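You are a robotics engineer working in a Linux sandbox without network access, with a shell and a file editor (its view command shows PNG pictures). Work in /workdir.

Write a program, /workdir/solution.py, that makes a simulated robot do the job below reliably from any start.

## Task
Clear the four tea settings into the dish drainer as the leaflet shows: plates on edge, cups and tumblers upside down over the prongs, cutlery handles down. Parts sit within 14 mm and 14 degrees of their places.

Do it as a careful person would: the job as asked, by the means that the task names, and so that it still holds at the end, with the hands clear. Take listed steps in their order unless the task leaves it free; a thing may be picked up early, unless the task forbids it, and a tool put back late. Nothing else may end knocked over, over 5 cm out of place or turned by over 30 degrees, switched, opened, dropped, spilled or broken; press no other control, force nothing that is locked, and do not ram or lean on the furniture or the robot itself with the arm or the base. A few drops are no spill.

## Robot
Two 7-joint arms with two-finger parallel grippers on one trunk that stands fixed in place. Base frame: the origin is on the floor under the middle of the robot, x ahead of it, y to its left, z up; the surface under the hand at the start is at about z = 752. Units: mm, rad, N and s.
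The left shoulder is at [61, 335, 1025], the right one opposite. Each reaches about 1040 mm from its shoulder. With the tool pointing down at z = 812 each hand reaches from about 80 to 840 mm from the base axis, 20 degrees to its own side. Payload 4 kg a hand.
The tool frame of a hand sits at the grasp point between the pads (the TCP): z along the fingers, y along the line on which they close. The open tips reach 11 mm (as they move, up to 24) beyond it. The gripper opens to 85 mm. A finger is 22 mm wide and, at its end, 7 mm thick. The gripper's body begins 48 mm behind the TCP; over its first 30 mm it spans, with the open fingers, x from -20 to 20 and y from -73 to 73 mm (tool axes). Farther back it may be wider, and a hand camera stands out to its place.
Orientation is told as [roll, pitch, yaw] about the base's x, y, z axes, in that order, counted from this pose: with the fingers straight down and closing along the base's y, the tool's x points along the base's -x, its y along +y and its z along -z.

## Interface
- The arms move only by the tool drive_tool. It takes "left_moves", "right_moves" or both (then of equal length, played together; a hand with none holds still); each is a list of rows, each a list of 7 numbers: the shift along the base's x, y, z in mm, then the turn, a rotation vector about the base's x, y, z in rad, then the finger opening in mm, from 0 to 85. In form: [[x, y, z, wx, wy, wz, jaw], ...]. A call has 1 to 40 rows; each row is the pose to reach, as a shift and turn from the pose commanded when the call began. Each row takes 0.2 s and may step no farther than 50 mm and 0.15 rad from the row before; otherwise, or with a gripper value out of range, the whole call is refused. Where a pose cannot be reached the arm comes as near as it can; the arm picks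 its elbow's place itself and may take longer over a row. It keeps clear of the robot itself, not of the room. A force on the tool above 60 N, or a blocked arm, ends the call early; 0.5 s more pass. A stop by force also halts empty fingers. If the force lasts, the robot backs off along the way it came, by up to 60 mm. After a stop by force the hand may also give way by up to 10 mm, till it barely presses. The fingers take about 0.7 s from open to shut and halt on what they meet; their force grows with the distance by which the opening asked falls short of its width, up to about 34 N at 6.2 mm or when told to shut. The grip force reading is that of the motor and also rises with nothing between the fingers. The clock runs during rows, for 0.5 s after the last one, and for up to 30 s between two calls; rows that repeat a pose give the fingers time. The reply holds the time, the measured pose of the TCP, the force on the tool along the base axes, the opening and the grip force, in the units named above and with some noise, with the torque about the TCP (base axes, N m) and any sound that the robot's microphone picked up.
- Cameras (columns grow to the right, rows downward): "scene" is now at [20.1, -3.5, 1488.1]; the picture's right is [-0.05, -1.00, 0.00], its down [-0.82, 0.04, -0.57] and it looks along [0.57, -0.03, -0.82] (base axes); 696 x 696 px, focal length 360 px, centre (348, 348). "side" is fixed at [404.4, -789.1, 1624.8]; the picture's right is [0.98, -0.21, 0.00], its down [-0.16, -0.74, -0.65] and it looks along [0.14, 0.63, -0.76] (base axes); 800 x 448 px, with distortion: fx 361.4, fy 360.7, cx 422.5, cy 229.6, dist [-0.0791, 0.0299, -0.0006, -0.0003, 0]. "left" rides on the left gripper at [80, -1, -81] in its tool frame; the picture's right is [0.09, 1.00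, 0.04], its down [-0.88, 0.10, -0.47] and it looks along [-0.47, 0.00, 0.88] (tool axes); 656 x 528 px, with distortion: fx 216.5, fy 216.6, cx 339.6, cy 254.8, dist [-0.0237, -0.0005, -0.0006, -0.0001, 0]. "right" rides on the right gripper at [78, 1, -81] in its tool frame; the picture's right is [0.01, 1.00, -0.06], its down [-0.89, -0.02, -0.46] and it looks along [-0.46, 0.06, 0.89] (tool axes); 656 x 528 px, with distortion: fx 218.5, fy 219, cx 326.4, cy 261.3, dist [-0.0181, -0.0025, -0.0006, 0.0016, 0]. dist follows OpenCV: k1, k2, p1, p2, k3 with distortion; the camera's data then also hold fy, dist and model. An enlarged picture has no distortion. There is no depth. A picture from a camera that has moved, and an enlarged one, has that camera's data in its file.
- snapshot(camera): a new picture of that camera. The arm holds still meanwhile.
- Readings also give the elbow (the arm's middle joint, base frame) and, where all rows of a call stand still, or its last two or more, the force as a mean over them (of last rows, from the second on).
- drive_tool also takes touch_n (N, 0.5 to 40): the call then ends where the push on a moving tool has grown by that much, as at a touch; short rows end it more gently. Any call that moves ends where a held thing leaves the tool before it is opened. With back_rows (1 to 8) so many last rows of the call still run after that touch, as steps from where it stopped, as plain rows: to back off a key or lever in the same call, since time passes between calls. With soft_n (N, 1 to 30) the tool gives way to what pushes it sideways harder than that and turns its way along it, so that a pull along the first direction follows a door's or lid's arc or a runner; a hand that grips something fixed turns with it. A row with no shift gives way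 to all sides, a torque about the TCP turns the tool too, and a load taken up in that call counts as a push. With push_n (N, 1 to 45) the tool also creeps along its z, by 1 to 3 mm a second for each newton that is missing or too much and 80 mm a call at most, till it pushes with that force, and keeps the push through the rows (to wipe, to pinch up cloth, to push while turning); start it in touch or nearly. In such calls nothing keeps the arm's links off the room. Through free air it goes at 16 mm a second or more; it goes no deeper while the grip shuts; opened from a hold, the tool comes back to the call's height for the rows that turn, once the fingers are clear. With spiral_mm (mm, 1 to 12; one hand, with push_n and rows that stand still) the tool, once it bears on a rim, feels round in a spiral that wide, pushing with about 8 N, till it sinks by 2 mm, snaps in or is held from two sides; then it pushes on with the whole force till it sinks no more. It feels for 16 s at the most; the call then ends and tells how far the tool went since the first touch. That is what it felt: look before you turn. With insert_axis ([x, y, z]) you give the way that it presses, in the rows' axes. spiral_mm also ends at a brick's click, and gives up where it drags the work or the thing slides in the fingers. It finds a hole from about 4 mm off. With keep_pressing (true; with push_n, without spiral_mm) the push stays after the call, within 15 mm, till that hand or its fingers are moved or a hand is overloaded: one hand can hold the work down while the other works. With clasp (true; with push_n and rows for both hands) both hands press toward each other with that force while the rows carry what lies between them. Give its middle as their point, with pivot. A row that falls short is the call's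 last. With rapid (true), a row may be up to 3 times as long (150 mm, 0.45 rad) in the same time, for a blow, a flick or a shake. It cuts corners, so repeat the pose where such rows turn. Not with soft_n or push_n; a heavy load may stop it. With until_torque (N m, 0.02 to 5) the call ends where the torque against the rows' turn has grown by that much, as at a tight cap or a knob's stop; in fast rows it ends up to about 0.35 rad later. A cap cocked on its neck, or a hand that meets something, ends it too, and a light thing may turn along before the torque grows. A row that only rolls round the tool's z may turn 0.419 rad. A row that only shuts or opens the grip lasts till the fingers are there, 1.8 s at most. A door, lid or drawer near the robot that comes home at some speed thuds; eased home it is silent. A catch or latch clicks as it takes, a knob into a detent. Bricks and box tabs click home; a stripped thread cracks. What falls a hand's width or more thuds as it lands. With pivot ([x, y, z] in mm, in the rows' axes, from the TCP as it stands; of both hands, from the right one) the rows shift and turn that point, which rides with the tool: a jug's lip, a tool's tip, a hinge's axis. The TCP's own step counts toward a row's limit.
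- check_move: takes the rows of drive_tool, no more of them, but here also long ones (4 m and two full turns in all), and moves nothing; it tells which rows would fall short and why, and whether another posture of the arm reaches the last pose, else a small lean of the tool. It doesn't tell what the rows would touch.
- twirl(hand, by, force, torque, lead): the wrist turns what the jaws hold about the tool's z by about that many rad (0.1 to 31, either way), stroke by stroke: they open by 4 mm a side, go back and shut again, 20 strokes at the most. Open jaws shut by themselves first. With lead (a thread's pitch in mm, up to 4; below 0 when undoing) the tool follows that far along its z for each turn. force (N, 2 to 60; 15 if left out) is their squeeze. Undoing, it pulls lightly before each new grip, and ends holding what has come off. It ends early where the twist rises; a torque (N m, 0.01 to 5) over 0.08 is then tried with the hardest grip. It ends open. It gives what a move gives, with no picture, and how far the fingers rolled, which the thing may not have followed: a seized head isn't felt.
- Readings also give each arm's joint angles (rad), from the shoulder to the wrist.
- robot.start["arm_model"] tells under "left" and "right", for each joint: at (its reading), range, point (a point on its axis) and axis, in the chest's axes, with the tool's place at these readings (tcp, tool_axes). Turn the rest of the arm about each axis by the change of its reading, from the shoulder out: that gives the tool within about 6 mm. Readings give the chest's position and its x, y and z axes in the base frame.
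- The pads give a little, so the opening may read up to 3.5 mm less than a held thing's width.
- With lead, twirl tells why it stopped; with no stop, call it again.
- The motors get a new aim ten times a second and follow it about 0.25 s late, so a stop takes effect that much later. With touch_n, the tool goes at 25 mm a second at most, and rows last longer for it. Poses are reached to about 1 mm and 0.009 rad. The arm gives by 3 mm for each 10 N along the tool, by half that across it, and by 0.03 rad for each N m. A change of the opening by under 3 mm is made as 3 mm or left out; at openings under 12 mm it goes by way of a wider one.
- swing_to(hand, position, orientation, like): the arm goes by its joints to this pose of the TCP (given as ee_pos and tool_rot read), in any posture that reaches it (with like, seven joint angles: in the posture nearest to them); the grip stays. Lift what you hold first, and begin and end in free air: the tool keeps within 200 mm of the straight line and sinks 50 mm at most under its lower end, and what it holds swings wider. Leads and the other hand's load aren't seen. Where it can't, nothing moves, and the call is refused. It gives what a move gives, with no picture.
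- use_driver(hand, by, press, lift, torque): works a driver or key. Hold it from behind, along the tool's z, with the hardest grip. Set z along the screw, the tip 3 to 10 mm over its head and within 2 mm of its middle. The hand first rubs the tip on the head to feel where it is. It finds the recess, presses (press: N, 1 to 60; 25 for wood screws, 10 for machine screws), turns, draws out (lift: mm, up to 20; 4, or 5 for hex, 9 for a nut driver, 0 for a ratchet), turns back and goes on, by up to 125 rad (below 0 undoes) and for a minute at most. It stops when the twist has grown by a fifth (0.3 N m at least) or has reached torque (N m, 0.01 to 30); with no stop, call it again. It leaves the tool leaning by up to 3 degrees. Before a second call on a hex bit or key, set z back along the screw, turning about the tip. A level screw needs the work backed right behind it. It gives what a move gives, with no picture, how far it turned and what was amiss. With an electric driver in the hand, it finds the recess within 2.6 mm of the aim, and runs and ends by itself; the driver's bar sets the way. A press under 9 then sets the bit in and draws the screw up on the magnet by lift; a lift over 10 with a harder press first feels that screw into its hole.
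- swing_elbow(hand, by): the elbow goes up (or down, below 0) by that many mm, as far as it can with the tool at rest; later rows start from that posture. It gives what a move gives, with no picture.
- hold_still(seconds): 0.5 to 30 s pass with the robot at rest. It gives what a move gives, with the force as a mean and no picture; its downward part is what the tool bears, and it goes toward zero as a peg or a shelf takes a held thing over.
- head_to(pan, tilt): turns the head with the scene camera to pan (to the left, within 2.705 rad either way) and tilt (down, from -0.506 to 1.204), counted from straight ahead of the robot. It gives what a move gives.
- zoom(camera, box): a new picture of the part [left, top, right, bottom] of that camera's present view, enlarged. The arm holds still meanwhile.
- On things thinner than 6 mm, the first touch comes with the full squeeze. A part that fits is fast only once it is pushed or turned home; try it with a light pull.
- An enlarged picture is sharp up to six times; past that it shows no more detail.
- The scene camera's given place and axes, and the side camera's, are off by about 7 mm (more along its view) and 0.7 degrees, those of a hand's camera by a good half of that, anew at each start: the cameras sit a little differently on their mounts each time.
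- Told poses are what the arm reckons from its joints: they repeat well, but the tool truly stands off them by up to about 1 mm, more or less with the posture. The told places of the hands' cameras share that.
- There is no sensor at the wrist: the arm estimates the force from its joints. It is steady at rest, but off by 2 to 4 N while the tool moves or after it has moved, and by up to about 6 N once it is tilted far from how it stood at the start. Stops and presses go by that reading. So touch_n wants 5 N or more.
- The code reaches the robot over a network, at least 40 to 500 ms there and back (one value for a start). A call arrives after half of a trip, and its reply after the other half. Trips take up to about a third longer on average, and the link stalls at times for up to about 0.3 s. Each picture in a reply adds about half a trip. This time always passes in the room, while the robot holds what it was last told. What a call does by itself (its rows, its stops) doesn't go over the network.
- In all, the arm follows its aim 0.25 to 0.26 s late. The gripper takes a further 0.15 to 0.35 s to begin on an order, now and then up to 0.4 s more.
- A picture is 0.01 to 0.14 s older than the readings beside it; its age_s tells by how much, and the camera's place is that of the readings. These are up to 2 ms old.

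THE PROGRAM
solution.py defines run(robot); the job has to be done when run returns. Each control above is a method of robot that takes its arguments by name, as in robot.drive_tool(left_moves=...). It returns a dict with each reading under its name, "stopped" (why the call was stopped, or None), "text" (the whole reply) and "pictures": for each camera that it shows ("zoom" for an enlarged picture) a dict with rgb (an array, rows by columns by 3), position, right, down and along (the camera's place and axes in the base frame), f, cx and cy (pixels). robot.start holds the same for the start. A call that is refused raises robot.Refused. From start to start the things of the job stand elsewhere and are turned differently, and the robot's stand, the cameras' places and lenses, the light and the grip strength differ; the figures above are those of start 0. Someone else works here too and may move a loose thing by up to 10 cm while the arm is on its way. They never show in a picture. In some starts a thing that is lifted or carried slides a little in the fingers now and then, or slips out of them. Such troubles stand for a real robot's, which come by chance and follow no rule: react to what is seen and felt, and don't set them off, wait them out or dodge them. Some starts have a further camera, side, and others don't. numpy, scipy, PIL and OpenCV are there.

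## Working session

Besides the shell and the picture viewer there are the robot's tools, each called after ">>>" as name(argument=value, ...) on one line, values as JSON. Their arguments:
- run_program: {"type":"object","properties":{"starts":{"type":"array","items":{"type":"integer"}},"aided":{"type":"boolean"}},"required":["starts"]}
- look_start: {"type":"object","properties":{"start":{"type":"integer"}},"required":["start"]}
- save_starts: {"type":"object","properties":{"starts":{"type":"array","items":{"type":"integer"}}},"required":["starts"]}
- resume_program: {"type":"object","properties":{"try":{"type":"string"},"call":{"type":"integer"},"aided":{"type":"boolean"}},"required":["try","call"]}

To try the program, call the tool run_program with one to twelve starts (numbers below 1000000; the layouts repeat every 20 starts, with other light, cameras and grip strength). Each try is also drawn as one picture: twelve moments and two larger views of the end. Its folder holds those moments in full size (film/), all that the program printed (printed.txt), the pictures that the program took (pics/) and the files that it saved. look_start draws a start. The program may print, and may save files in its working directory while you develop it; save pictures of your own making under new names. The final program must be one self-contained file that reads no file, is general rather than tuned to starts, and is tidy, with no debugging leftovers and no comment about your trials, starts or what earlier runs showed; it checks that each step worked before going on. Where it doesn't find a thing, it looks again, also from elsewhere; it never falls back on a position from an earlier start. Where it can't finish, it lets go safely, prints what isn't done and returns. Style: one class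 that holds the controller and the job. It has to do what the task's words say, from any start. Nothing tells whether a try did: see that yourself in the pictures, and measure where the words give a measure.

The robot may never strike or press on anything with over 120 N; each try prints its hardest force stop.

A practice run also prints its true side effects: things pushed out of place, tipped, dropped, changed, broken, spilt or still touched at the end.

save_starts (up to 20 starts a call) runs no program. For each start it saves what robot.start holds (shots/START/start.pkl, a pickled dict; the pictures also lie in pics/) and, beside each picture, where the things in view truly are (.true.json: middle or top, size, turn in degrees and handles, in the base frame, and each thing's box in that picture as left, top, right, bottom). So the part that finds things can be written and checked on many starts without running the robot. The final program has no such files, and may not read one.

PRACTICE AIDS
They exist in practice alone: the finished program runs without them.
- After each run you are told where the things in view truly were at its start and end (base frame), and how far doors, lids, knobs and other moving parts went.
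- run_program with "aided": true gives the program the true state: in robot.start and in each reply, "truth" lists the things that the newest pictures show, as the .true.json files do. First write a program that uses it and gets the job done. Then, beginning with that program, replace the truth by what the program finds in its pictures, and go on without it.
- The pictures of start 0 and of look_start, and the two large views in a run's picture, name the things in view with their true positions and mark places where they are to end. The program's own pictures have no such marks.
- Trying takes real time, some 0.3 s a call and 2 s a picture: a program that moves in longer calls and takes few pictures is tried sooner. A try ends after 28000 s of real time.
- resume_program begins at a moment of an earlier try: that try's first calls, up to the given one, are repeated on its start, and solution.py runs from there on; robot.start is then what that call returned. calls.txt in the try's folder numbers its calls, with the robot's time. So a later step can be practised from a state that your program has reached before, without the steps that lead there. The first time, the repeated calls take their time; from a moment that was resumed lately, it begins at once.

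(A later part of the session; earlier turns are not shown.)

```bash
cd /workdir; cat src/c_see.py src/d_match.py
```

```text
    # -------------------------------------------------------------------- pictures

    @staticmethod
    def told_pose(picture):
        rotation = np.column_stack([picture["right"], picture["down"], picture["along"]])
        return pose(picture["position"], Rotation.from_matrix(rotation).as_matrix())

    def view_of(self, camera, picture, told=None):
        told = self.told_pose(picture) if told is None else told
        return Record(camera=camera, rgb=picture["rgb"].astype(np.float32), told=told,
                      pose=told @ self.camera_error[camera], distortion=picture.get("dist", (0, 0, 0, 0, 0)),
                      focal=np.array([picture["f"], picture.get("fy", picture["f"])]),
                      centre=np.array([picture["cx"], picture["cy"]]) - 0.5, maps={},
                      arms=[self.body_balls(hand, self.joints(hand)[None], loaded=False) for hand in HANDS])

    @staticmethod
    def project(view, points):
        local = (points - view.pose[:3, 3]) @ view.pose[:3, :3]
        flat = np.clip(local[..., :2] / np.maximum(local[..., 2:], 1.0), -2, 2)
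        if any(view.distortion):
            k1, k2, p1, p2, k3 = view.distortion
            x, y = flat[..., 0], flat[..., 1]
            r = np.minimum(x * x + y * y, 3.5)
            gain = 1 + r * (k1 + r * (k2 + r * k3))
            flat = np.stack([x * gain + 2 * p1 * x * y + p2 * (r + 2 * x * x),
                             y * gain + 2 * p2 * x * y + p1 * (r + 2 * y * y)], -1)
        return flat * view.focal + view.centre

    @staticmethod
    def depth(view, points):
        return (points - view.pose[:3, 3]) @ view.pose[:3, 2]

    def sample(self, view, image, points):
        """The values that an image of this view has at a table of points."""
        pixels = self.project(view, points).astype(np.float32)
        return cv2.remap(image, pixels, None, cv2.INTER_LINEAR, borderMode=cv2.BORDER_REPLICATE)

    def look(self, camera, points=None, margin=0.0):
        """A new view: enlarged on the points and a margin round them, or else the whole picture."""
        if points is not None:
            told = self.tool(camera) @ self.mount[camera] if camera in HANDS else None
            whole = self.view_of(camera, self.lens[camera], told)
            around = margin * np.r_[whole.pose[:3, :3].T, -whole.pose[:3, :3].T]
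            pixels = self.project(whole, (np.reshape(points, (-1, 1, 3)) + around).reshape(-1, 3))
            size = np.array(whole.rgb.shape[1::-1])
            low, high = np.clip(pixels.min(0), 0, size), np.clip(pixels.max(0), 0, size)
            if (high - low).min() > 12:
                reply = self.robot.zoom(camera=camera, box=[int(edge) for edge in (*low, *high)])
                self.seen = reply.get("truth", [])  # DEBUG
                self.keep_view(camera, reply["pictures"]["zoom"])  # DEBUG
                return self.view_of(camera, reply["pictures"]["zoom"])
        self.lens[camera] = self.robot.snapshot(camera=camera)["pictures"][camera]
        return self.view_of(camera, self.lens[camera])

    @staticmethod
    def grid(frame, half_x, half_y, step):
        x, y = np.meshgrid(np.arange(-half_x, half_x + 1e-6, step), np.arange(-half_y, half_y + 1e-6, step))
        return carry(frame, np.stack([x, y, 0 * x], -1))

    # ------------------------------------------------------- finding the drainer

    @staticmethod
    def holes():
        return np.array([(u, v, HOLE_TOP) for v in HOLE_V.values() for u in HOLE_U])

    def darkness(self, view, grid, step):
        """How much darker a hole-sized disc is than the ring round it, at each point of a grid."""
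        shade = np.log(self.sample(view, view.rgb, grid).mean(2) + 25)
        size = int(14 / step)
        apart = step * np.hypot(*np.ogrid[-size:size + 1, -size:size + 1])
        disc, ring = (apart < 6.5).astype(np.float32), ((apart > 11) & (apart < 14)).astype(np.uint8)
        return cv2.erode(cv2.blur(shade, (3, 3)), ring) - cv2.filter2D(shade, -1, disc / disc.sum())

    def match_holes(self, view, frame, reach, angles):
        """The best match of the eight holes in a level plane: its strength, its angle and the holes' places."""
        step = 1.5
        grid = self.grid(frame, reach + 90, reach + 60, step)
        dark = np.clip(cv2.dilate(self.darkness(view, grid, step), np.ones((3, 3))), 0, 0.5)
        dark = cv2.GaussianBlur(dark, (0, 0), 1)
        matches = []
        for angle, size in product(angles, (0.95, 0.98, 1.01, 1.04)):
            pattern = size * (self.holes() - self.holes().mean(0)) @ turn(EZ, angle).T
            total = sum(np.roll(dark, -np.round(hole[1::-1] / step).astype(int), (0, 1)) for hole in pattern)
            best = np.unravel_index(np.argmax(total), total.shape)
            matches.append((total[best] / 8, angle, grid[best] + pattern @ frame[:3, :3].T))
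        return max(matches, key=lambda match: match[0])

    def hole_middle(self, view, guess):
        """The middle of the round rim near the guess, or None where no whole rim shows."""
        rays = np.array([heading(a) for a in np.arange(48) * 7.5 * DEG])
        radii = np.arange(4, 13.5, 0.1)
        for _ in range(2):
            shade = self.sample(view, view.rgb, guess + rays[:, None] * radii[:, None]).mean(2)
            rim = rays[:, :2] * radii[np.argmax(ndimage.gaussian_filter1d(shade, 3, order=1), 1), None]
            circle = least_squares(lambda c: length(rim - c[:2], axis=1) - c[2], (0, 0, HOLE_RADIUS),
                                   loss="cauchy", f_scale=0.4)
            guess = guess + np.r_[circle.x[:2], 0]
        whole = np.mean(np.abs(circle.fun) < 0.6) > 0.7 and abs(circle.x[2] - HOLE_RADIUS) < 1.2
        return guess if whole else None

    def sight_holes(self, view):
        """The holes of the cutlery block that a view shows, and their pixels."""
        frame = self.rack @ pose(self.scale * self.holes().mean(0))
        middles = [self.hole_middle(view, guess) for guess in self.match_holes(view, frame, 35, (0,))[2]]
        shown = [k for k, middle in enumerate(middles) if middle is not None]
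        if len(shown) < 6:
            return []
        return [(view, self.holes()[shown], self.project(view, np.array([middles[k] for k in shown])))]

    def adjust(self, sightings):
        """Fits the drainer's place and size and the cameras' mounting errors to the sightings of the holes."""
        cameras = list(self.camera_error)
        spread = np.concatenate([[30, 30, 12, 0.1, 0.04]] + [np.repeat([4, 0.007], 3) * (1 if c in HANDS else 2)
                                                             for c in cameras])
        first = np.r_[self.rack[:3, 3], np.arctan2(self.rack[1, 0], self.rack[0, 0]), 1, np.zeros(18)]

        def misfit(x):
            values = first + x * spread
            self.rack, self.table, self.scale = pose(values[:3], turn(EZ, values[3])), values[2], values[4]
            for camera, error in zip(cameras, values[5:].reshape(-1, 6)):
                self.camera_error[camera] = nudged(np.eye(4), error)
            errors = [0.3 * x]
            for view, holes, pixels in sightings:
                view.pose = view.told @ self.camera_error[view.camera]
                points = carry(self.rack, self.scale * holes)
                distance = length(points.mean(0) - view.pose[:3, 3])
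                errors.append(((self.project(view, points) - pixels) * distance / view.focal).ravel())
            return np.concatenate(errors)

        errors = misfit(least_squares(misfit, np.zeros(23), loss="soft_l1").x)
        return np.sqrt(np.mean(errors[23:] ** 2))

    def find_drainer(self):
        """Finds the drainer roughly, from the head, and returns the sighting."""
        frame = pose((480, 110, ROUGH_TABLE + HOLE_TOP), turn(EZ, -90 * DEG))
        for pan, reach in ((0.0, 190), (0.2, 300), (-0.2, 300)):
            self.state.update(self.robot.head_to(pan=pan, tilt=0.95))
            self.look("scene")
            view = self.look("scene", self.grid(frame, reach + 90, reach + 60, 30))
            strength, angle, holes = self.match_holes(view, frame, reach, np.arange(-30, 31, 2) * DEG)
            rotation = turn(EZ, angle - 90 * DEG)
            self.rack = pose(holes.mean(0) - rotation @ self.holes().mean(0), rotation)
            sightings = self.sight_holes(view)
            if sightings:
                self.adjust(sightings)
                return sightings
        raise RuntimeError("the dish drainer is not in sight")

    def viewpoint(self, hand, target, distance, rotation, sight=(0.0, -0.1)):
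        """The tool pose with this rotation from which the hand's camera shows the target so far right and down."""
        return pose(target - rotation @ carry(self.mount[hand], distance * np.r_[sight, 1]), rotation)

    def calibrate(self):
        """Looks at the cutlery block from several sides with each hand."""
        sightings = self.find_drainer()
        for hand in HANDS:
            count = len(sightings)
            for spin, lean, bearing, distance in ((0, 25, 0, 300), (50, 38, -60, 230), (100, 12, 0, 210),
                                                  (150, 30, 40, 260), (100, 30, 0, 300), (20, 20, -30, 250)):
                if len(sightings) == count + 4:
                    break
                target = carry(self.rack, self.scale * self.holes().mean(0))
                outward = unit((target - self.arm[hand].points[0]) * [1, 1, 0])
                ways, costs = [], []
                for more_spin, more_lean, part in product((0, -25, 25), (0, 10, 20), (1, 0.5, 0)):
                    hinge = np.cross(turn(EZ, SIDE[hand] * bearing * part * DEG) @ outward, EZ)
                    rotation = (turn(hinge, (lean + more_lean) * DEG)
                                @ turn(EZ, SIDE[hand] * (spin + more_spin) * DEG) @ DOWN)
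                    ways.append([self.viewpoint(hand, target, distance, rotation)])
                    costs.append(abs(more_spin) / 25 + more_lean / 10 + 2 * (1 - part))
                low = self.hand_gap(hand, np.array(ways)[:, 0], self.jaw[hand], self.solids()) < 40
                plan = self.choose(hand, ways, np.where(low, np.inf, costs))
                if plan:
                    self.travel(plan)
                    self.drive(hand, self.aim[hand], rest=2)
                    sightings += self.sight_holes(self.look(hand, carry(self.rack, self.scale * self.holes()), 40))
                    self.adjust(sightings)
            self.park(hand)
            if len(sightings) < count + 3:
                raise RuntimeError(f"the {hand} camera does not see the cutlery block")
        if self.adjust(sightings) > 1.0:
            raise RuntimeError("the views of the cutlery block do not agree")
        for view, holes, _ in sightings:
            between = carry(self.rack, self.scale * (holes + [14, 0, 0]))
            self.grey[view.camera] = np.median(self.sample(view, view.rgb, between[None])[0], 0)
        return sightings

    def find_leaflet(self):
        """Finds the bright card behind the drainer, so that the arms keep clear of it."""
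        view = self.look("scene")
        shade = cv2.dilate(np.log(view.rgb.mean(2) + 25), np.ones((3, 3)))
        places = self.grid(pose(self.rack[:3, 3] + (270, -100, 0)), 110, 200, 8).reshape(-1, 1, 3)
        frames = pose(places, turn(EZ, np.arange(-21, 22, 3) * DEG) @ turn(EY, 30 * DEG)).reshape(-1, 4, 4)
        inside, outside = ([(0, y, margin) for y in range(-190, 191, 38)]
                           + [(0, y, z) for y in (margin - 210, 210 - margin) for z in (40, 80, 120, 160)]
                           for margin in (12, -12))
        bright, dark = (self.sample(view, shade, carry(frames, points)) for points in (inside, outside))
        frame = frames[np.argmax(np.clip(bright - dark, 0, 0.6).mean(1))]
        self.furniture = [self.box(frame, (-8, -222, 0), (200, 222, 310))]
        self.log("leaflet", frame[:3, 3], np.arctan2(-frame[0, 1], frame[1, 1]) / DEG)  # DEBUG

    # ------------------------------------------------------------ matching outlines

    def prepare(self, view):
        """Adds to a view its maps of colour, of edge directions and of how far it sees past the arms."""
        smooth = cv2.GaussianBlur(view.rgb, (0, 0), 1.1)
        grey = self.grey[view.camera]
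        red, green, blue = np.moveaxis(np.log(smooth * (grey.mean() / grey) + 8), 2, 0)
        bluish = np.clip((blue - red - 0.12) / 0.15, 0, 1) * np.clip((green - red) / 0.06, 0, 1)
        yellow = np.clip((green - blue - 0.45) / 0.25, 0, 1) * np.clip((0.55 - red + green) / 0.15, 0, 1)
        level = cv2.blur(smooth, (25, 25)) + 30
        dx, dy = (cv2.Sobel(smooth, -1, *order, scale=1 / 8) / level for order in ((1, 0), (0, 1)))
        doubled = np.dstack([(dx * dx - dy * dy).mean(2), (2 * dx * dy).mean(2)])
        power = length(doubled, axis=2)
        floor = 4 * np.median(power) + 1e-4
        view.maps = {"plate": bluish, "cup": bluish, "tumbler": yellow,
                     "fork": 1 - bluish, "spoon": 1 - bluish, "drainer": 1 - bluish,
                     "edges": doubled / (cv2.dilate(power, np.ones((5, 5))) + floor)[..., None]}
        view.open = np.full(power.shape, 1e4, np.float32)
        points, radii = np.concatenate([arm[0][0] for arm in view.arms]), np.concatenate([arm[1] for arm in view.arms])
        depths, pixels = self.depth(view, points), self.project(view, points).astype(int)
        for k in np.argsort(-depths):
            if depths[k] > 2 * radii[k]:
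                size = int((radii[k] + 1) * view.focal[0] / depths[k])
                cv2.circle(view.open, pixels[k].tolist(), size, float(depths[k]), -1)
        view.clear = view.open.copy()

    @staticmethod
    def edge_map(view, blur):
        """The edge directions of a view, spread over about this many pixels."""
        blur = 2 ** (round(2 * np.log2(np.clip(blur, 0.7, 16))) / 2)
        if blur not in view.maps:
            spread = cv2.GaussianBlur(view.maps["edges"], (0, 0), blur) * np.float32(np.hypot(blur, 1))
            view.maps[blur] = spread / np.sqrt(0.6 + 0.4 * (spread ** 2).sum(2, keepdims=True))
        return view.maps[blur]

    def contours(self, kind, poses, eye):
        """In a thing's own frame, the lines where it shows edges to an eye and points where it shows its colour."""
        eye = np.einsum("nij,ni->nj", poses[:, :3, :3], eye - poses[:, :3, 3]) / self.scale
        if kind in CUTLERY:
            _, beside, above = unit(eye * [0, 1, 1]).T[..., None, None]
            spine = edge_of(kind) * [1, 0, 1]
            across = edge_of(kind) * EY * np.sign(above) - 1.1 * beside * EZ
            head = [(spine + part * across)[:, -7:-1] * (np.abs(above) > 0.3) for part in (-0.76, -0.39, 0.39, 0.76)]
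            if kind == "spoon":
                sight = unit(carry(inverse(BOWL), eye))[:, None]
                level = unit(np.cross(sight, EZ))
                down = np.cross(sight, level)
                angles = np.arccos(0.6 / np.maximum(0.6, -down[..., 2:])) * np.linspace(-1, 1, 9)[:, None]
                head = [carry(BOWL, np.cos(angles) * down + np.sin(angles) * level)]
            return [spine + across, spine - across] + head, spine[None, 2:-7]
        if kind == "drainer":
            lines = [hole + HOLE_RADIUS * heading(np.arange(13) * 30 * DEG) for hole in self.holes()]
            for (left, near, _), (right, far, z) in (BLOCK, TRAY):
                corners = np.array([(left, near, z), (right, near, z), (right, far, z), (left, far, z)])
                lines += list(np.linspace(corners, np.roll(corners, 1, 0), 16, axis=1))
            return [line[None] for line in lines], self.holes()[None] + 14 * EX
        shape, (x, y, z) = ROUND[kind], eye.T
        mouth, foot = np.array(shape.mouth), np.array(shape.foot)
        side = np.arccos(np.clip((foot[0] + (mouth[0] - foot[0]) * z / mouth[1]) / np.hypot(x, y), -1, 1))

        def arc(circle, span, count):
            angles = np.arctan2(y, x)[:, None] + span[:, None] * np.linspace(-1, 1, count)
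            return circle[0] * heading(angles) + circle[1] * EZ

        rim = np.where(z > mouth[1], np.pi, side)
        walls = np.stack([arc(circle, side, 2) for circle in np.linspace(foot, mouth, 8)], 2)
        walls *= (np.sin(side) > 0.01)[:, None, None, None]
        lines = [arc(mouth, rim, 29), arc(foot, np.where(z < 0, np.pi, side), 25), walls[:, 0], walls[:, 1]]
        lines += [arc(ring, np.pi * (z > mouth[1] + 0.3 * np.hypot(x, y)), 25) for ring in shape.rings]
        if kind == "plate":
            return lines, arc((52, 12), rim, 20)
        skin = [arc(foot + part * (mouth - foot), 0.7 * side, 5) for part in (0.2, 0.5, 0.8)]
        return lines, np.concatenate(skin + [arc(mouth - (1.1, 0.3), rim, 12)], 1)

    def in_sight(self, view, kind, points):
        """The pixels of a table of points, and which of them nothing hides."""
        pixels = self.project(view, points).astype(np.float32)
        shown = cv2.remap(view.clear, pixels, None, cv2.INTER_NEAREST) > np.maximum(self.depth(view, points), 1)
        if kind in CUTLERY:
            local = carry(inverse(self.rack), points) / self.scale
            shown &= ((local < BLOCK[0]) | (local > BLOCK[1] - 4)).any(2)
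        return pixels, shown

    @staticmethod
    def alignment(edges, directions):
        """From 1 where edges run along these directions in a picture to -1 where they cross them."""
        dx, dy = np.moveaxis(unit(directions), -1, 0)
        return -edges[..., 0] * (dx * dx - dy * dy) - edges[..., 1] * 2 * dx * dy

    def wrong_end(self, view, kind, poses):
        """Counts the points of a thing's white ring that show the colour of its other end, and all those in sight."""
        if kind not in WHITE_RING:
            return np.zeros((2, len(poses)))
        radius, top, bottom, least = WHITE_RING[kind]
        slope = np.einsum("ni,ni->n", poses[:, :3, 2], unit(view.pose[:3, 3] - carry(poses, (top + bottom) / 2 * EZ)))
        ring = radius * heading(np.arange(12) * 30 * DEG) + np.where(slope > 0, top, bottom)[:, None, None] * EZ
        pixels, shown = self.in_sight(view, kind, carry(poses, self.scale * ring))
        blue = cv2.remap(view.maps[kind], pixels, None, cv2.INTER_LINEAR)
        shown &= np.abs(slope[:, None]) > least
        return (np.abs(blue - (slope[:, None] < 0)) * shown).sum(1), shown.sum(1)

    def match(self, views, kind, poses, blur=1.0):
        """For each pose of a thing: how well its edges and its colours show, and how much of it is in sight."""
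        sums = np.zeros((7, len(poses)))
        for view in views:
            lines, skin = self.contours(kind, poses, view.pose[:3, 3])
            joined = np.concatenate([np.arange(line.shape[1]) > 0 for line in lines])[1:]
            pixels, shown = self.in_sight(view, kind, carry(poses, self.scale * np.concatenate(lines, 1)))
            middles, steps = (pixels[:, 1:] + pixels[:, :-1]) / 2, np.diff(pixels, axis=1)
            density = view.focal[0] / length(poses[:, :3, 3] - view.pose[:3, 3], axis=1).mean()
            edges = cv2.remap(self.edge_map(view, blur * density), middles, None, cv2.INTER_LINEAR)
            weight = joined * length(steps, axis=2) / density
            if kind in CUTLERY:
                weight = weight * (1 + CROSS * np.abs(unit(np.diff(np.concatenate(lines, 1), axis=1))[..., 1]))
            shown = weight * (shown[:, 1:] & shown[:, :-1])
            pixels, clear = self.in_sight(view, kind, carry(poses, self.scale * skin))
            colour = cv2.remap(view.maps[kind], pixels, None, cv2.INTER_LINEAR)
            parts = (shown * self.alignment(edges, steps), shown, weight, colour * clear, clear)
            sums += [*(part.sum(1) for part in parts), *self.wrong_end(view, kind, poses)]
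        edge, colour, wrong = sums[0] / (0.75 * sums[1] + 0.25 * sums[2]), *(sums[3::2] / (sums[4::2] + 1))
        return Record(score=edge * (0.3 + 0.7 * np.sqrt(colour)) * (1 - 0.7 * wrong ** 2), shown=sums[1] / sums[2])

    def fit(self, views, kind, seeds, freedom, blur=3.0, stiffness=0.005):
        """The pose that matches best near the seeds, at a cost that grows with the freedom it uses."""
        seeds, pivot = np.reshape(seeds, (-1, 4, 4)), freedom.pivot
        changes, count, reach = np.zeros((len(seeds), 6)), 14 * np.count_nonzero(freedom.spread), 1.0
        while reach * blur > 0.125:
            draws = self.random.normal(size=(len(seeds), max(count, 200 // len(seeds)), 6))
            draws *= reach * self.random.choice([0.0, 0.3, 0.8], draws.shape) * (freedom.spread > 0)
            draws[:, 0] = 0
            draws = (draws + changes[:, None]).reshape(-1, 6)
            tried = nudged(np.eye(4), draws * freedom.spread) @ inverse(pivot)
            tried = np.repeat(seeds @ pivot, len(draws) // len(seeds), 0) @ tried
            scores = self.match(views, kind, tried, max(0.5, reach * blur)).score - STIFF * (draws ** 2).sum(1)
            scores = scores.reshape(len(seeds), -1)
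            order = np.argsort(-scores.max(1))[:max(1, int(0.75 * len(seeds)))]
            best = order * scores.shape[1] + scores.argmax(1)[order]
            seeds, changes, reach = seeds[order], draws[best], 0.78 * reach
        return tried[best[0]]

    def outline(self, view, thing):
        lines = self.contours(thing.kind, thing.pose[None], view.pose[:3, 3])[0]
        return [self.project(view, carry(thing.pose, self.scale * line[0])).astype(np.int32) for line in lines]

    def pixels_across(self, view, thing, width):
        return int(width * view.focal[0] / length(self.middle(thing) - view.pose[:3, 3])) + 1

    def mask(self, views, thing, also_behind=()):
        """Marks what the other things hide of this one, or all that they cover while its place is unknown."""
        for view in views:
            if not view.maps:
                self.prepare(view)
            view.clear, eye = view.open.copy(), view.pose[:3, 3]
            distance = np.inf if thing.pose is None else length(self.middle(thing) - eye)
            for peg in carry(self.rack, self.scale * PEGS) if thing.kind in CUTLERY and PEGW else ():
                width = int(PEGW * view.focal[0] / length(peg[1] - eye)) + 1
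                cv2.polylines(view.clear, [self.project(view, peg).astype(np.int32)], False, 0, width)
            for other in self.things:
                if other is thing or other.pose is None or self.depth(view, self.middle(other)) < 40:
                    continue
                lies_under = other.kind == "plate" and abs(other.pose[2, 2]) > 0.9 and thing.kind in CUTLERY
                if lies_under or (length(self.middle(other) - eye) > distance and other.kind not in also_behind):
                    continue
                lines = self.outline(view, other)
                border = np.r_[lines[0], lines[1][::-1]] if other.kind in CUTLERY else cv2.convexHull(np.vstack(lines))
                cv2.fillPoly(view.clear, [border], 0)
                cv2.polylines(view.clear, [border], True, 0, self.pixels_across(view, other, 3))

    def middle(self, thing):
        return carry(thing.pose, self.scale * middle_of(thing.kind))

    def spot_handle(self, views, cup):
        """Turns a cup's pose about its axis to where the views so far show its handle: a blue bar with two edges."""
        spun = cup.pose @ pose(rotation=turn(EZ, np.arange(144) * 2.5 * DEG))
        points, body = carry(spun, self.scale * HANDLE), self.solids_of("cup", cup.pose)[:1]
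        self.mask(views, cup, also_behind=("plate", "cup"))
        for view in views:
            for line in self.outline(view, cup):
                cv2.polylines(view.clear, [line], False, 0, self.pixels_across(view, cup, 2.5))
            sight = unit(view.pose[:3, 3] - points)
            across = unit(np.cross(np.gradient(points, axis=1), sight))
            pixels, shown = self.in_sight(view, "cup", points)
            shown &= self.gap(points[:, :, None] + sight[:, :, None] * np.arange(3, 70, 2)[:, None], 0, body) > 0
            blue, *beside = (self.sample(view, view.maps["cup"], points + k * across) for k in (0, -6, 6))
            edges = sum(self.sample(view, self.edge_map(view, self.pixels_across(view, cup, 0.6)), points + k * across)
                        for k in (-2.8, 2.8))
            signs = ((blue - 0.5) * (1 - np.minimum(*beside))
                     + 0.3 * (blue * self.alignment(edges, np.gradient(pixels, axis=1)) - 0.4))
            cup.votes = 0.85 * cup.votes + (signs * shown).mean(1)
        best = np.argmax(ndimage.gaussian_filter1d(cup.votes, 1.5, mode="wrap"))
        cup.pose, cup.votes = spun[best], np.roll(cup.votes, -best)
```

```bash
cd /workdir; cat src/e_find.py
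```

```text
    # ------------------------------------------------------------ finding the things

    def freedom(self, kind, frame, shifts, turns, pivot=None):
        """The shifts and turns open to a thing at this pose: about a pivot, or else its middle and the base's axes."""
        pivot = pose(carry(frame, self.scale * middle_of(kind))) if pivot is None else pivot
        return Record(pivot=inverse(frame) @ pivot, spread=np.r_[shifts, turns])

    def candidates(self, views, thing, poses, count):
        """The best few of many rough poses, each fitted to the views."""
        self.mask(views, thing)
        kind, poses = thing.kind, poses.reshape(-1, 4, 4)
        if not len(poses):
            return []
        blur = 2.0 if kind in CUTLERY else 3.0
        scores = np.concatenate([self.match(views, kind, part, blur).score
                                 for part in np.array_split(poses, len(poses) // 1500 + 1)])
        marks = carry(poses, [(-20, 0, 0), (20, 0, 0)] if kind in CUTLERY else [(0, 0, 0), (0, 0, 40)])
        found = []
        while len(found) < count and scores.max() > 0.15:
            best = np.argmax(scores)
            found.append(self.fit(views, kind, poses[best], self.freedom(kind, poses[best], (4, 4, 0), (0, 0, 0.07)), 2))
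            scores[length(marks - marks[best], axis=2).max(1) < (7 if kind in CUTLERY else 14)] = 0
        return found

    def assign(self, views, things, found, least=FOUND):
        """Gives the things the free candidate poses that match best, each hiding what it covers from the next."""
        while True:
            offers = []
            for thing in {thing.kind: thing for thing in things if thing.pose is None and found[thing.kind]}.values():
                self.mask(views, thing)
                poses = np.array(found[thing.kind])
                room = self.gap(carry(poses, self.scale * middle_of(thing.kind)[None]), 0, self.solids())
                scores = self.match(views, thing.kind, poses, 1.2).score * (room > 12 * (thing.kind in VESSELS))
                offers.append((scores.max(), thing, poses[np.argmax(scores)]))
            score, thing, place = max(offers, key=lambda offer: offer[0], default=(0, None, None))
            if score < least:
                return
            thing.pose, thing.votes = place, 0.0
            if thing.kind == "cup":
                self.spot_handle(views, thing)
            self.report("found", thing, score)  # DEBUG

    def forget(self, thing):
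        thing.last, thing.pose, thing.place = self.middle(thing), None, None

    def unseen(self, kinds):
        return [thing for thing in self.things if thing.kind in kinds and thing.pose is None and thing.last is None]

    def look_from_above(self, hand, target, distance, margin, sight=(0.0, -0.1)):
        """A view of a target from a hand that has gone over it."""
        hinge = np.cross(target - self.arm[hand].points[0], EZ)
        options = list(product((0, 15, 30, 45), (0, 70), range(0, 360, 20)))
        ways = np.array([self.viewpoint(hand, target, distance + more,
                                        turn(hinge, lean * DEG) @ turn(EZ, spin * DEG) @ DOWN, sight)
                         for lean, more, spin in options])
        free = self.hand_gap(hand, ways, 85, self.solids()) > 35
        plan = self.choose(hand, ways[:, None], np.where(free, np.array(options) @ [0.06, 0.03, 0], np.inf))
        if not plan:
            raise RuntimeError(f"the {hand} hand can't get over the place to be looked at")
        self.jaw[hand] = 85.0
        self.travel(plan)
        self.drive(hand, self.aim[hand], rest=3)
        return self.look(hand, target, margin)

    def nearer_hand(self, point):
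        return "left" if point[1] > 0 else "right"

    def refit(self, views, thing, freedom, others=None):
        """Moves a thing to the best match near its pose or near other rough ones; tells whether there is one."""
        self.mask(views, thing)
        fitted = [self.fit(views, thing.kind, [thing.pose] * (1 if others is None else 4), freedom)]
        if others is not None:
            others = others.reshape(-1, 4, 4)
            seeds = others[np.argsort(-self.match(views, thing.kind, others, 1.5).score)[:5]]
            fitted.append(self.fit(views, thing.kind, seeds, freedom, 1.5))
        scores = self.match(views, thing.kind, np.array(fitted)).score - MARGIN * np.arange(len(fitted))
        old = thing.pose  # DEBUG
        if scores.max() > FOUND:
            thing.pose = fitted[np.argmax(scores)]
            if thing.kind == "cup":
                self.spot_handle(views, thing)
        self.report("refit" if others is None else "FIT", thing, scores.max(), "d", difference(old @ pose(middle_of(thing.kind)), thing.pose @ pose(middle_of(thing.kind))) / [1, 1, 1, DEG, DEG, DEG], *([] if others is None else [np.argmax(scores)] + ["%.2f" % self.match([v], thing.kind, thing.pose[None]).score[0] for v in views]))  # DEBUG
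        return scores.max() > FOUND

    def review(self, views, target):
        """Corrects the places of the target and of the things in good view near it; forgets those that are gone."""
        near = [thing for thing in self.things if self.is_waiting(thing) and thing is not target
                and length(self.middle(thing) - views[0].pose[:3, 3]) < (380 if thing.kind in ROUND else 330)]
        for thing in near + [target] * (target.pose is not None):
            self.mask(views, thing)
            if thing is target or self.match(views, thing.kind, thing.pose[None]).shown[0] > 0.7:
                spin = 0.05 * (thing.kind in CUTLERY or abs(thing.pose[2, 2]) < 0.9)
                if not self.refit(views, thing, self.freedom(thing.kind, thing.pose, (5, 5, 0), (0, 0, spin))):
                    self.forget(thing)

    def find_crockery(self):
        """Looks from the head for the plates, cups and tumblers that have not been seen yet."""
        for hand in HANDS:
            self.park(hand, (370, 480))
        views, found = [], {kind: [] for kind in ROUND}
        for side in (-1, 1):
            places = self.grid(self.rack @ pose((side * 440, 0, 0)), 230, 310, 5)
            views.append(self.look("scene", places[::10, ::10], 50))
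            for thing in {thing.kind: thing for thing in self.unseen(ROUND)}.values():
                found[thing.kind] += self.candidates(views[-1:], thing, pose(places), 7)
            self.assign(views[-1:], self.unseen(ROUND), found)

    def find_cutlery(self, plate):
        """Looks closely at a plate for the pieces of cutlery that have not been seen yet."""
        centre = self.middle(plate)
        hand = self.nearer_hand(centre)
        view = self.look_from_above(hand, centre, 210, 85)
        self.review([self.look(hand, centre + SIDE[hand] * 80 * EY, 190)], plate)
        if plate.pose is None:
            return
        spins = plate.pose @ pose(rotation=turn(EZ, np.arange(0, 360, 3) * DEG))[:, None]
        offsets = np.array(list(product(np.arange(-12, 13, 4), np.arange(-40, 41, 2.5), [0])))
        pieces = list({thing.kind: thing for thing in self.unseen(CUTLERY)}.values())
        found = {piece.kind: self.candidates([view], piece, spins @ pose(
            offsets + self.scale * HEIGHT_ON_PLATE[piece.kind] * EZ, turn(EY, 2 * DEG)), 4) for piece in pieces}
        self.assign([view], pieces, found)

    def resting_poses(self, view, kind, spot):
        """Rough poses of a thing that lies level round a spot, where the view shows its colour."""
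        if kind in CUTLERY:
            offsets = np.array(list(product(np.arange(-128, 129, 8), np.arange(-129, 130, 3), [HEIGHT_ASTRAY])))
            poses = [(np.arange(0, 360, 4), pose(offsets[length(offsets, axis=1) < 135]))]
        else:
            offsets, (radius, height) = self.grid(np.eye(4), 140, 140, 5).reshape(-1, 3), ROUND[kind].mouth
            lying = pose(offsets + self.scale * np.array([-height / 2, 0, radius - 1]), turn(EY, 90 * DEG))
            poses = [(np.zeros(1), pose(offsets))] + [(np.arange(0, 180, 10), lying)] * (kind in VESSELS)
        poses = np.concatenate([(pose(spot, turn(EZ, spins * DEG))[:, None] @ shifts).reshape(-1, 4, 4)
                                for spins, shifts in poses])
        if kind in CUTLERY:
            return poses
        middles = np.array_split(carry(poses, self.scale * middle_of(kind)), 8)
        colour = cv2.blur(view.maps[kind] * (view.clear > 0), (25, 25))
        return poses[np.concatenate([self.sample(view, colour, part[None])[0] for part in middles]) > 0.2]

    def flipped(self, kind, poses):
        centre = pose(self.scale * middle_of(kind))
        return poses @ centre @ pose(rotation=turn(EX, np.pi)) @ inverse(centre)

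    def settle(self, views, kind, rough):
        """The poses, either way up and at any height and tilt, that fit a rough one from the first view best."""
        centre, sight = pose(self.scale * middle_of(kind)), unit(views[0].pose[:3, 3] - rough[:3, 3])
        tilts = np.array(list(product(np.arange(-16, 17, 4), *[np.arange(-4, 5) * 0.13] * 2, [0])))
        tried = nudged(rough @ centre, np.c_[tilts[:, :1] * sight, tilts[:, 1:]]) @ inverse(centre)
        for poses in (tried, self.flipped(kind, tried)):
            seeds = poses[np.argsort(-self.match(views, kind, poses, 2.0).score)[:4]]
            turns = (0.2 if kind in CUTLERY else 0.08, 0.08, 0.05 * (kind in CUTLERY))
            yield self.fit(views, kind, seeds, self.freedom(kind, seeds[0], (4, 4, 4), turns, seeds[0] @ centre), 2)

    def search_around(self, thing, spot, least):
        """Looks from three sides for a thing that lies in any way near a spot on the table or in the drainer."""
        kind, hand, spot = thing.kind, self.nearer_hand(spot), np.r_[spot[:2], self.table]
        views = [self.look_from_above(hand, spot + 20 * EZ, 240, 160, sight) for sight in SIGHTS]
        self.log("SEARCH", kind, self.things.index(thing) if 0 else [t is thing for t in self.things].index(True), self.nview, spot)  # DEBUG
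        self.review(views, thing)
        found = []
        for level in (0, 30, 65):
            self.mask(views, thing)
            for rough in self.candidates(views[:1], thing, self.resting_poses(views[0], kind, spot + level * EZ), 8):
                found += self.settle(views, kind, rough)
            self.assign(views, [thing], {kind: found}, CERTAIN)
            if thing.pose is not None:
                return
        self.assign(views, [thing], {kind: found}, least)

    def search(self, thing):
        """Looks for a thing round its last place, then where such things stand, then all over the table."""
        if thing.last is not None:
            self.attempt(self.search_around, thing, thing.last, SURE)
        if thing.pose is None and thing.kind in ROUND and thing.last is None:
            self.find_crockery()
        for plate in self.things:
            if thing.pose is None and thing.last is None and plate.kind == "plate" and self.is_waiting(plate):
                self.find_cutlery(plate)
        spots = carry(self.rack, list(product((-520, -320, -110, 110, 320, 520), (-80, 120, 300), [0])))
        spots = [spot for spot in spots if self.gap(spot[None] + 30 * EZ, 0, self.furniture) > 60]
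        for spot in sorted(spots, key=lambda spot: length(spot - (0 if thing.last is None else thing.last))):
            if thing.pose is None:
                self.attempt(self.search_around, thing, spot, (SURE + CERTAIN) / 2)
        if thing.pose is None:
            thing.tries += TRIES // 2
            raise RuntimeError(f"a {thing.kind} is nowhere to be seen")

    @staticmethod
    def is_waiting(thing):
        return thing.pose is not None and thing.place is None

    def is_in_drainer(self, thing):
        return bool(np.all(np.abs(carry(inverse(self.rack), self.middle(thing)))[:2] < self.scale * TRAY[1, :2]))

    def check_drainer(self, hand):
        """Looks whether the drainer still stands where it did, and follows it with its load if it does not."""
        drainer = Record(kind="drainer", pose=self.rack)
        corners = carry(self.rack, list(product(*TRAY.T)))
        views = [self.look("scene", corners, 100)]
        self.mask(views, drainer)
        before = self.match(views, "drainer", self.rack[None], 2.0)
        self.log("  drainer %.2f %.2f" % (before.score[0], before.shown[0]))  # DEBUG
        if before.score[0] > SURE:
            return
        views.append(self.look(hand, corners, 100))
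        changes = product(*[np.arange(-108, 109, 4)] * 2, [0], [0], [0], np.arange(-24, 25, 2) * DEG)
        found = self.candidates(views, drainer, nudged(self.rack, np.array(list(changes))), 3)
        scores = self.match(views, "drainer", np.array([self.rack] + found)).score
        self.log("  drainer search", scores * 100)  # DEBUG
        if scores.max() > max(FOUND, scores[0] + 0.2):
            shift = found[np.argmax(scores) - 1] @ inverse(self.rack)
            self.rack = shift @ self.rack
            for thing in self.things:
                if thing.place is not None:
                    thing.pose = shift @ thing.pose
            raise RuntimeError("the drainer has been moved")

    def take_bearings(self):
        """Finds the drainer and the things, and sets the head's camera right by what the hands saw."""
        for hand in HANDS:
            self.park(hand)
        sightings = self.calibrate()
        self.find_leaflet()
        self.find_crockery()
        rough = [(thing, self.middle(thing)) for thing in self.things if thing.pose is not None]
        for plate in self.things:
            if plate.kind == "plate" and plate.pose is not None:
                self.find_cutlery(plate)
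        view = self.view_of("scene", self.lens["scene"])
        for thing, point in rough:
            if thing.pose is not None and 0 < length(self.middle(thing) - point) < 20:
                fine = carry(inverse(self.rack), self.middle(thing)) / self.scale
                sightings.append((view, fine[None], self.project(view, point[None])))
        misfit = self.adjust(sightings)
        self.log("rack", self.rack[:3, 3], self.scale, "misfit %.2f" % misfit, len(sightings))  # DEBUG
```

```bash
cd /workdir; cat src/f_handle.py
```

```text
    # ------------------------------------------------------------- grips and places

    def grips(self, kind):
        """The ways to hold a thing: the tool's pose in the thing's frame, the width, the opening and a cost."""
        s, grips = self.scale, []

        def add(style, tips, z, y, width, jaw, cost, **more):
            for flip in (1, -1):
                tool = pose(np.array(tips) - self.tip(width) * z, axes(z, flip * np.cross(y, z)))
                grips.append(Record(style=style, tool=tool, width=width, jaw=jaw, cost=cost, **more))

        if kind in CUTLERY:
            end, width, _ = s * CUTLERY[kind].max(0)
            for face, tilt, at, depth, jaw in product((1, -1), (0, -12, 12, -24, 24), (-12, -3, -21, 6, -33, -45),
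                                                      (10, 7.5, 5, 2, -1), (19, 14)):
                z = turn(EY, tilt * DEG) @ (-face * EZ)
                spine = np.array([at, 0, np.interp(at, *CUTLERY[kind].T[::2]) - 0.5 * face])
                add("handle" if depth > 6 else "shallow", spine + depth * z, z, EY, 6, jaw,
                    abs(tilt) / 20 + abs(at + 12) / 15 + (10 - depth) / 3 + (19 - jaw) / 8)
            for tilt in (0, -15, 15, -30, 30):
                z = turn(EY, tilt * DEG) @ -EX
                for jaw in (44, 2 * width + 10):
                    add("head", (end - 21, 0, -2 if kind == "fork" else 2.5) + 9 * z, z, EY, 2 * width, jaw,
                        abs(tilt) / 15 + (44 - jaw) / 10)
        elif kind in VESSELS:
            (mouth, height), foot = s * np.array(ROUND[kind].mouth), s * ROUND[kind].foot[0]
            ends = (("mouth", height - 13, mouth + 0.3, 0), ("foot", 15, foot + 1.3, 180))
            for (style, level, radius, flip), spin, tilt in product(ends, range(0, 180, 15), range(-90, 91, 15)):
                y = heading(spin * DEG)
                z = turn(y, (flip + tilt) * DEG) @ -EZ
                if (kind == "tumbler" or 45 <= spin <= 135) and (style == "mouth" or abs(tilt) <= 45):
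                    for play, depth in ((20, 10), (20, 5), (12, 10), (7, 5)):
                        add(style, level * EZ + depth * z, z, y, 2 * radius, 2 * radius + play,
                            min((tilt / 25) ** 2, 3) + (20 - play) / 8 + (10 - depth) / 3)
        else:
            for spin in np.arange(0, 360, 10) * DEG:
                out = heading(spin)
                y, z = self.brim_axes(out, BRIM_SLOPE)
                add("brim", self.pinch_point(out) + self.tip(4) * z, z, y, 4, 18, 0.0)
                for tilt, jaw in ((45 * DEG, 22), (60 * DEG, 22), (72 * DEG, 34), (84 * DEG, 34)):
                    y, z = self.brim_axes(out, tilt)
                    depth = (15.5 - 10 * np.cos(tilt)) / np.sin(tilt) + self.tip(4) - self.tip(jaw)
                    add("rim", s * (74.7 * out + 17 * EZ) - (jaw / 2 - 2) * y + depth * z, z, y, 4, jaw,
                        (tilt / DEG - 52) ** 2 / 500, out=out, tilt=tilt)
        return grips

    @staticmethod
    def brim_axes(out, tilt):
        """For fingers that come at a plate's rim at this tilt: the way to the lower one and the way they point."""
        return np.sin(tilt) * out - np.cos(tilt) * EZ, -np.cos(tilt) * out - np.sin(tilt) * EZ

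    def pinch_point(self, out, short=0.0):
        """Where the TCP is on a plate whose brim lies flat between the pads."""
        y, z = self.brim_axes(out, BRIM_SLOPE)
        return 9.3 * EZ + 13.1 * y - (self.scale * 74.7 + 13.3 + short) * z

    def places(self, kind, spins=(0,)):
        """The poses in which a thing is to end, for each of its four places and each turn about its axis."""
        s = self.scale
        if kind in CUTLERY:
            spots = [(u - OFFSET_IN_HOLE, HOLE_V[kind], HOLE_FLOOR + CUTLERY[kind][-1, 0]) for u in HOLE_U]
            rotation = axes(-EX, EZ)
        elif kind == "plate":
            spots, rotation = [(u - 9.3, SLOT_V, SLOT_Z) for u in SLOT_U], axes(EX, EZ)
        else:
            spots, rotation = [(PRONG_U[kind], v, RACK_FLOOR + ROUND[kind].mouth[1]) for v in PRONG_V], axes(-EZ, EX)
        return self.rack @ pose(s * np.array(spots)[:, None], rotation @ turn(EZ, spins))

    def free_place(self, hand, kind):
        """The place that this hand fills next: slots from the left, else the farthest that it reaches well."""
        taken = [thing.place for thing in self.things if thing.kind == kind]
        free = [place for place in range(4) if place not in taken]
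        first = kind == "plate" or (hand == "left") == (kind in CUTLERY)
        return free[0] if first else free[-1]

    def placing_ways(self, hand, thing, grip, width):
        """The ways down to the next free place for a thing held like this, and their costs."""
        kind = thing.kind
        spins = np.arange(0, 360, 10) * DEG if kind in ("plate", "tumbler") else np.zeros(1)
        tools = self.places(kind, spins)[self.free_place(hand, kind)] @ inverse(grip)
        depth = self.scale * (HOLE_TOP - HOLE_FLOOR if kind in CUTLERY else 78 if kind == "plate"
                              else PRONG_TOP[kind] - RACK_FLOOR)
        ways = np.stack([moved(tools, height * EZ) for height in (depth + (85 if kind not in VESSELS else 60), depth + 12, 0)], 1)
        gaps = self.hand_gap(hand, tools, width + 9, self.solids(thing))
        lean = np.arccos(np.clip(-tools[:, 2, 2], -1, 1))
        costs = np.maximum(0, 10 - gaps) / 3 + 2 * lean ** 2
        return ways, np.where((gaps > 1.5) & (lean < 55 * DEG), costs, np.inf)

    # ------------------------------------------------------------------ picking up

    def plan_pick(self, hand, thing):
        grips = self.grips(thing.kind)
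        grips = [grip for grip in grips if (thing.pose @ grip.tool)[2, 2] < -0.6
                 and (grip.style != "rim" or thing.pose[2, 2] > 0.8)]
        if not grips:
            return None
        tools = thing.pose @ np.array([grip.tool for grip in grips])
        near = tools @ pose((0, 0, -42 if thing.kind in VESSELS else -26))
        costs = [grip.cost for grip in grips] + 4 * (1 + tools[:, 2, 2]) * (thing.kind != "plate")
        jaws, solids = np.array([grip.jaw for grip in grips]), self.solids(thing)
        support = [solid for solid in solids if self.gap(thing.pose[None, :3, 3], 0, [solid]) < 1]
        others = [solid for solid in solids if not any(solid is part for part in support)]
        for jaw in set(jaws):
            same = jaws == jaw
            gaps = np.minimum(*(self.hand_gap(hand, poses[same], jaw, others) for poses in (tools, near)))
            touching = (gaps < 1) | (self.hand_gap(hand, tools[same], jaw, support) < 0)
            wanted = 1 if thing.kind in CUTLERY else 14
            costs[same] += np.where(touching, np.inf, np.maximum(0, wanted - gaps) / 3)
        if thing.kind == "cup":
            placing = self.placing_ways(hand, thing, inverse(tools) @ thing.pose, grips[0].width)[1]
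            costs += np.minimum(placing, 6) * [grip.style == "foot" for grip in grips]
        lifted = moved(tools, np.array([self.lift(thing, grip)[-1] for grip in grips]))
        plan = self.choose(hand, np.stack([moved(near, 55 * EZ), near, tools, lifted], 1), costs)
        if plan:
            plan.grip = grips[plan.index]
        return plan

    def pick(self, thing):
        """Picks a thing up and returns the hand that holds it."""
        hand = self.nearer_hand(self.middle(thing))
        for again in (False, True):
            plan = self.plan_pick(hand, thing) or self.plan_pick(OTHER[hand], thing)
            if not plan:
                raise RuntimeError(f"no hand gets at a {thing.kind}")
            hand = plan.hand
            change = difference(self.aim[hand], plan.way[0])
            if not again or length(change[:3]) > 25 or length(change[3:]) > 0.3:
                self.jaw[hand] = 85.0
                self.travel(plan)
                self.drive(hand, self.aim[hand])
                self.check_place(hand, thing)
        grip = plan.grip
        self.log("pick", hand, grip.style, "cost %.1f" % plan.cost, "z", plan.way[2][:3, 2], "jaw %.0f" % grip.jaw, plan.q)  # DEBUG
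        self.grip(hand, grip.jaw, rest=0)
        self.drive(hand, thing.pose @ grip.tool @ inverse(plan.way[2]) @ plan.way[1], stride=25, rest=1)
        self.check_place(hand, thing)
        target = thing.pose @ grip.tool
        if length(target[:3, 3] - plan.way[2][:3, 3]) > 12 or not self.descend(hand, target):
            self.drive(hand, *plan.way[1::-1])
            raise RuntimeError(f"the fingers did not get round a {thing.kind}")
        if grip.style == "shallow":
            self.drive(hand, moved(target, -7 * EZ), stride=2, touch_n=7)
            self.drive(hand, moved(self.tool(hand), 0.7 * EZ))
        width = self.grip(hand, 0)
        self.log("gripped %.1f" % width, "want %.1f" % grip.width, self.state[hand + "_force"])  # DEBUG
        if width < grip.width - 4 or width < 2 or (grip.style != "rim" and width > grip.width + 4):
            self.grip(hand, grip.jaw)
            self.drive(hand, *plan.way[1::-1])
            raise RuntimeError(f"the grip missed a {thing.kind}")
        tool = self.aim[hand]
        rising = moved(tool, np.array(self.lift(thing, grip)))
        thing.grip = self.pinched_plate(grip) if grip.style == "rim" else inverse(tool) @ thing.pose
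        thing.width, thing.place, self.held[hand] = grip.width, None, thing
        self.drive(hand, *rising[:-1], stride=12)
        self.drive(hand, rising[-1], stride=30)
        return hand

    def check_place(self, hand, thing):
        """Looks at a thing that the hand is about to take, and at its neighbours."""
        known = [other for other in self.things if other.pose is not None]
        cameras = [hand] + ["scene"] * self.is_in_drainer(thing)
        self.review([self.look(camera, self.middle(thing), 130 if thing.kind == "plate" else 90)
                     for camera in cameras], thing)
        for other in known:
            if other.pose is None:
                raise RuntimeError(f"a {other.kind} is no longer where it was")

    def descend(self, hand, *targets):
        """Goes gently through poses; tells whether the tool got to the last one before it touched anything."""
        self.drive(hand, *targets, stride=5, touch_n=8)
        return length(self.tool(hand)[:3, 3] - targets[-1][:3, 3]) < 2.8

    @staticmethod
    def lift(thing, grip):
        """The shifts that lift a thing; a lying plate first rises about its far side till it is between the pads."""
        shifts = [4 * EZ]
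        if grip.style == "rim":
            shifts = [125 * (np.sin(a) * EZ + (np.cos(a) - 1) * thing.pose[:3, :3] @ grip.out)
                      for a in np.linspace(0, grip.tilt - 20 * DEG, 5)[1:]]
        return shifts + [shifts[-1] + 12 * EZ, shifts[-1] + 95 * EZ]

    def pinched_plate(self, grip):
        """The pose in the tool frame that a plate takes when it is lifted by its rim."""
        z = self.brim_axes(grip.out, BRIM_SLOPE)[1]
        return inverse(pose(self.pinch_point(grip.out, -10 * (grip.tilt > 80 * DEG)), axes(z, grip.tool[:3, 0])))

    def look_at(self, thing, *cameras):
        return [self.look(camera, self.middle(thing), 70 if thing.kind in VESSELS else 100) for camera in cameras]

    def check_grip(self, hand, *cameras):
        """Looks at a held thing and corrects how it sits in the fingers; a large turn spoils the plan made for it."""
        thing = self.held[hand]
        self.drive(hand, self.aim[hand])
        kind, expected = thing.kind, thing.pose
        pads = self.tool(hand) @ pose((0, 0, self.tip(thing.width) - 9))
        changes = product(range(-10, 11, 5), [0], range(-8, 13, 4), (-0.08, 0, 0.08), np.arange(-14, 15) * 5 * DEG, [0])
        slid = pads @ nudged(np.eye(4), np.array(list(changes))) @ inverse(pads) @ expected
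        if thing.last is not None and kind != "plate":
            slid = np.r_[slid, self.flipped(kind, slid)]
        freedom = self.freedom(kind, expected, (2.5, 0.6, 2.5), (0.016, 0.06, 0.015), pads)
        self.refit(self.look_at(thing, *cameras, "scene"), thing, freedom, slid)
        thing.pose = self.nearest_twin(kind, thing.pose, expected)
        thing.grip = inverse(self.tool(hand)) @ thing.pose
        if length(difference(expected, thing.pose)[3:]) > 15 * DEG:
            raise RuntimeError(f"a {kind} has turned in the fingers")

    # ---------------------------------------------------------------- handing over

    def receiving_grips(self, giver):
        """Up to three grips for the other hand that keep clear of the giver, each with its plan for the place."""
        thing, taker = self.held[giver], OTHER[giver]
        balls = self.hand_balls(giver, thing.width + 14)
        giving = carry(inverse(thing.grip), balls[:, :3])
        clear, offers, chosen = [], [], []
        for grip in self.grips(thing.kind):
            if grip.style in ("head", "foot") and grip.jaw > grip.width + 15:
                own = self.hand_balls(taker, grip.jaw)
                apart = length(carry(grip.tool, own[:, :3])[:, None] - giving, axis=2) - own[:, 3:] - balls[:, 3]
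                grip.cost += max(0, 16 - apart.min()) / 6
                clear += [grip] * bool(apart.min() > 3)
        clear = sorted(clear, key=lambda grip: grip.cost)[:160]
        for grip in clear:
            ways, costs = self.placing_ways(taker, thing, inverse(grip.tool), grip.width)
            offers += [(grip, way, cost + grip.cost) for way, cost in zip(ways, costs) if np.isfinite(cost)]
        while offers and len(chosen) < 3:
            grips, ways, costs = zip(*offers)
            plan = self.choose(taker, ways, costs, effort=0.0)
            if not plan:
                break
            chosen.append((grips[plan.index], plan))
            offers = [offer for offer in offers if offer[0] is not grips[plan.index]]
        return chosen or [(grip, Record(cost=0.0, q=self.joints(taker))) for grip in clear[:3]]

    def meeting_at(self, spot, giver, grip, placing):
        """The best way for both hands to meet over a spot, as low as they can, with the taker in this grip."""
        thing, taker = self.held[giver], OTHER[giver]
        giving, back = inverse(thing.grip), pose((0, 0, -70))
        tools = {giver: np.array([giving, giving @ back]), taker: np.array([grip.tool @ back, grip.tool])}
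        across = SIDE[giver] * (grip.tool[:3, 2] - giving[:3, 2])
        centre = pose(self.scale * middle_of(thing.kind), axes(across, giving[:3, 1]))
        yaw, tilt, roll = np.transpose(list(product((0, -25 * SIDE[giver]), (0, -25, 25), range(0, 360, 30)))) * DEG
        poses = pose(spot + 150 * EZ, turn(EZ, yaw) @ turn(EX, tilt) @ turn(EY, roll) @ axes(EY, EX)) @ inverse(centre)
        solids, low = self.solids(), np.ones(len(poses), bool)
        for rise in (0, 40, 40, 35, 35):
            poses[low, 2, 3] += rise
            gaps = [self.hand_gap(hand, poses[low, None] @ tools[hand], 70, solids).min(1) for hand in HANDS]
            low[low] = np.min(gaps + [self.gap(poses[low, None, :3, 3], 60, solids)], 0) < 35
        poses, postures = poses[~low], {}
        sideways = np.abs((poses @ giving)[:, :3, 1] @ unit(spot + 200 * EZ - self.lens["scene"]["position"]))
        costs = placing.cost + (poses[:, 2, 3] - spot[2] - 150) / 70
        costs += 8 * np.maximum(0, 0.5 - sideways) * (thing.kind in CUTLERY)
        for hand in HANDS:
            postures[hand], more = self.best_postures(hand, poses[:, None] @ tools[hand], 1.0)
            costs += more
        costs += 0.6 * np.abs(postures[taker] - placing.q).max(1)
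        return [Record(cost=costs[k], grip=grip,
                       plans={hand: Record(hand=hand, way=poses[k] @ tools[hand], q=postures[hand][k]) for hand in HANDS})
                for k in np.argsort(costs)[:1] if np.isfinite(costs[k])]

    def plan_meeting(self, giver):
        """Plans a hand-over, beside the drainer if that can be: what falls between its pegs can't be got out."""
        offers, meetings = self.receiving_grips(giver), []
        for order, (u, v) in enumerate(((335, 30), (320, -60), (250, -60), (0, -60))):
            spot = carry(self.rack, (-SIDE[giver] * u, v, 0))
            meetings += [meeting for offer in offers for meeting in self.meeting_at(spot, giver, *offer)]
            if any(meeting.cost < 7 + 2 * order for meeting in meetings):
                break
        if not meetings:
            raise RuntimeError(f"a {self.held[giver].kind} can't be passed to the other hand")
        return min(meetings, key=lambda meeting: meeting.cost + self.variety * self.random.random())

    def hand_over(self, giver):
        """Passes the held thing to the other hand, which takes it by the end that is to be on top."""
        thing, taker = self.held[giver], OTHER[giver]
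        meeting = self.plan_meeting(giver)
        grip = meeting.grip
        self.log("meet cost %.1f" % meeting.cost, carry(inverse(self.rack), meeting.plans[taker].way[1][:3, 3]).round(), meeting.plans[giver].q, meeting.plans[taker].q)  # DEBUG
        self.travel(meeting.plans[giver])
        self.jaw[taker] = 85.0
        self.travel(meeting.plans[taker], meeting=True)
        self.drive(taker, self.aim[taker])
        self.check_grip(giver, giver, taker)
        target = self.nearest_twin(thing.kind, thing.pose, meeting.plans[taker].way[1] @ inverse(grip.tool)) @ grip.tool
        self.drive(taker, target @ pose((0, 0, -36)), jaw=grip.jaw, stride=12)
        reached = self.descend(taker, target)
        width = self.grip(taker, 0) if reached else 0
        self.log("taken %.1f" % width, "want %.1f" % grip.width, self.state[taker + "_force"], self.state[giver + "_force"])  # DEBUG
        if abs(width - grip.width) > 4:
            self.grip(taker, grip.jaw)
            self.drive(taker, meeting.plans[taker].way[0])
            raise RuntimeError(f"the {taker} hand did not get hold of a {thing.kind}")
        self.held[giver], self.held[taker] = None, thing
        thing.grip, thing.width = inverse(self.tool(taker)) @ thing.pose, grip.width
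        self.grip(giver, self.opening(giver) + 14)
        self.drive(giver, self.aim[giver] @ pose((0, 0, -70)), stride=25)
        return taker

    @staticmethod
    def nearest_twin(kind, frame, other):
        """A thing's pose; for one that is round all over, turned about its axis to be nearest to another."""
        return pose(frame[:3, 3], axes(frame[:3, 2], other[:3, 0])) if kind in ("plate", "tumbler") else frame
```

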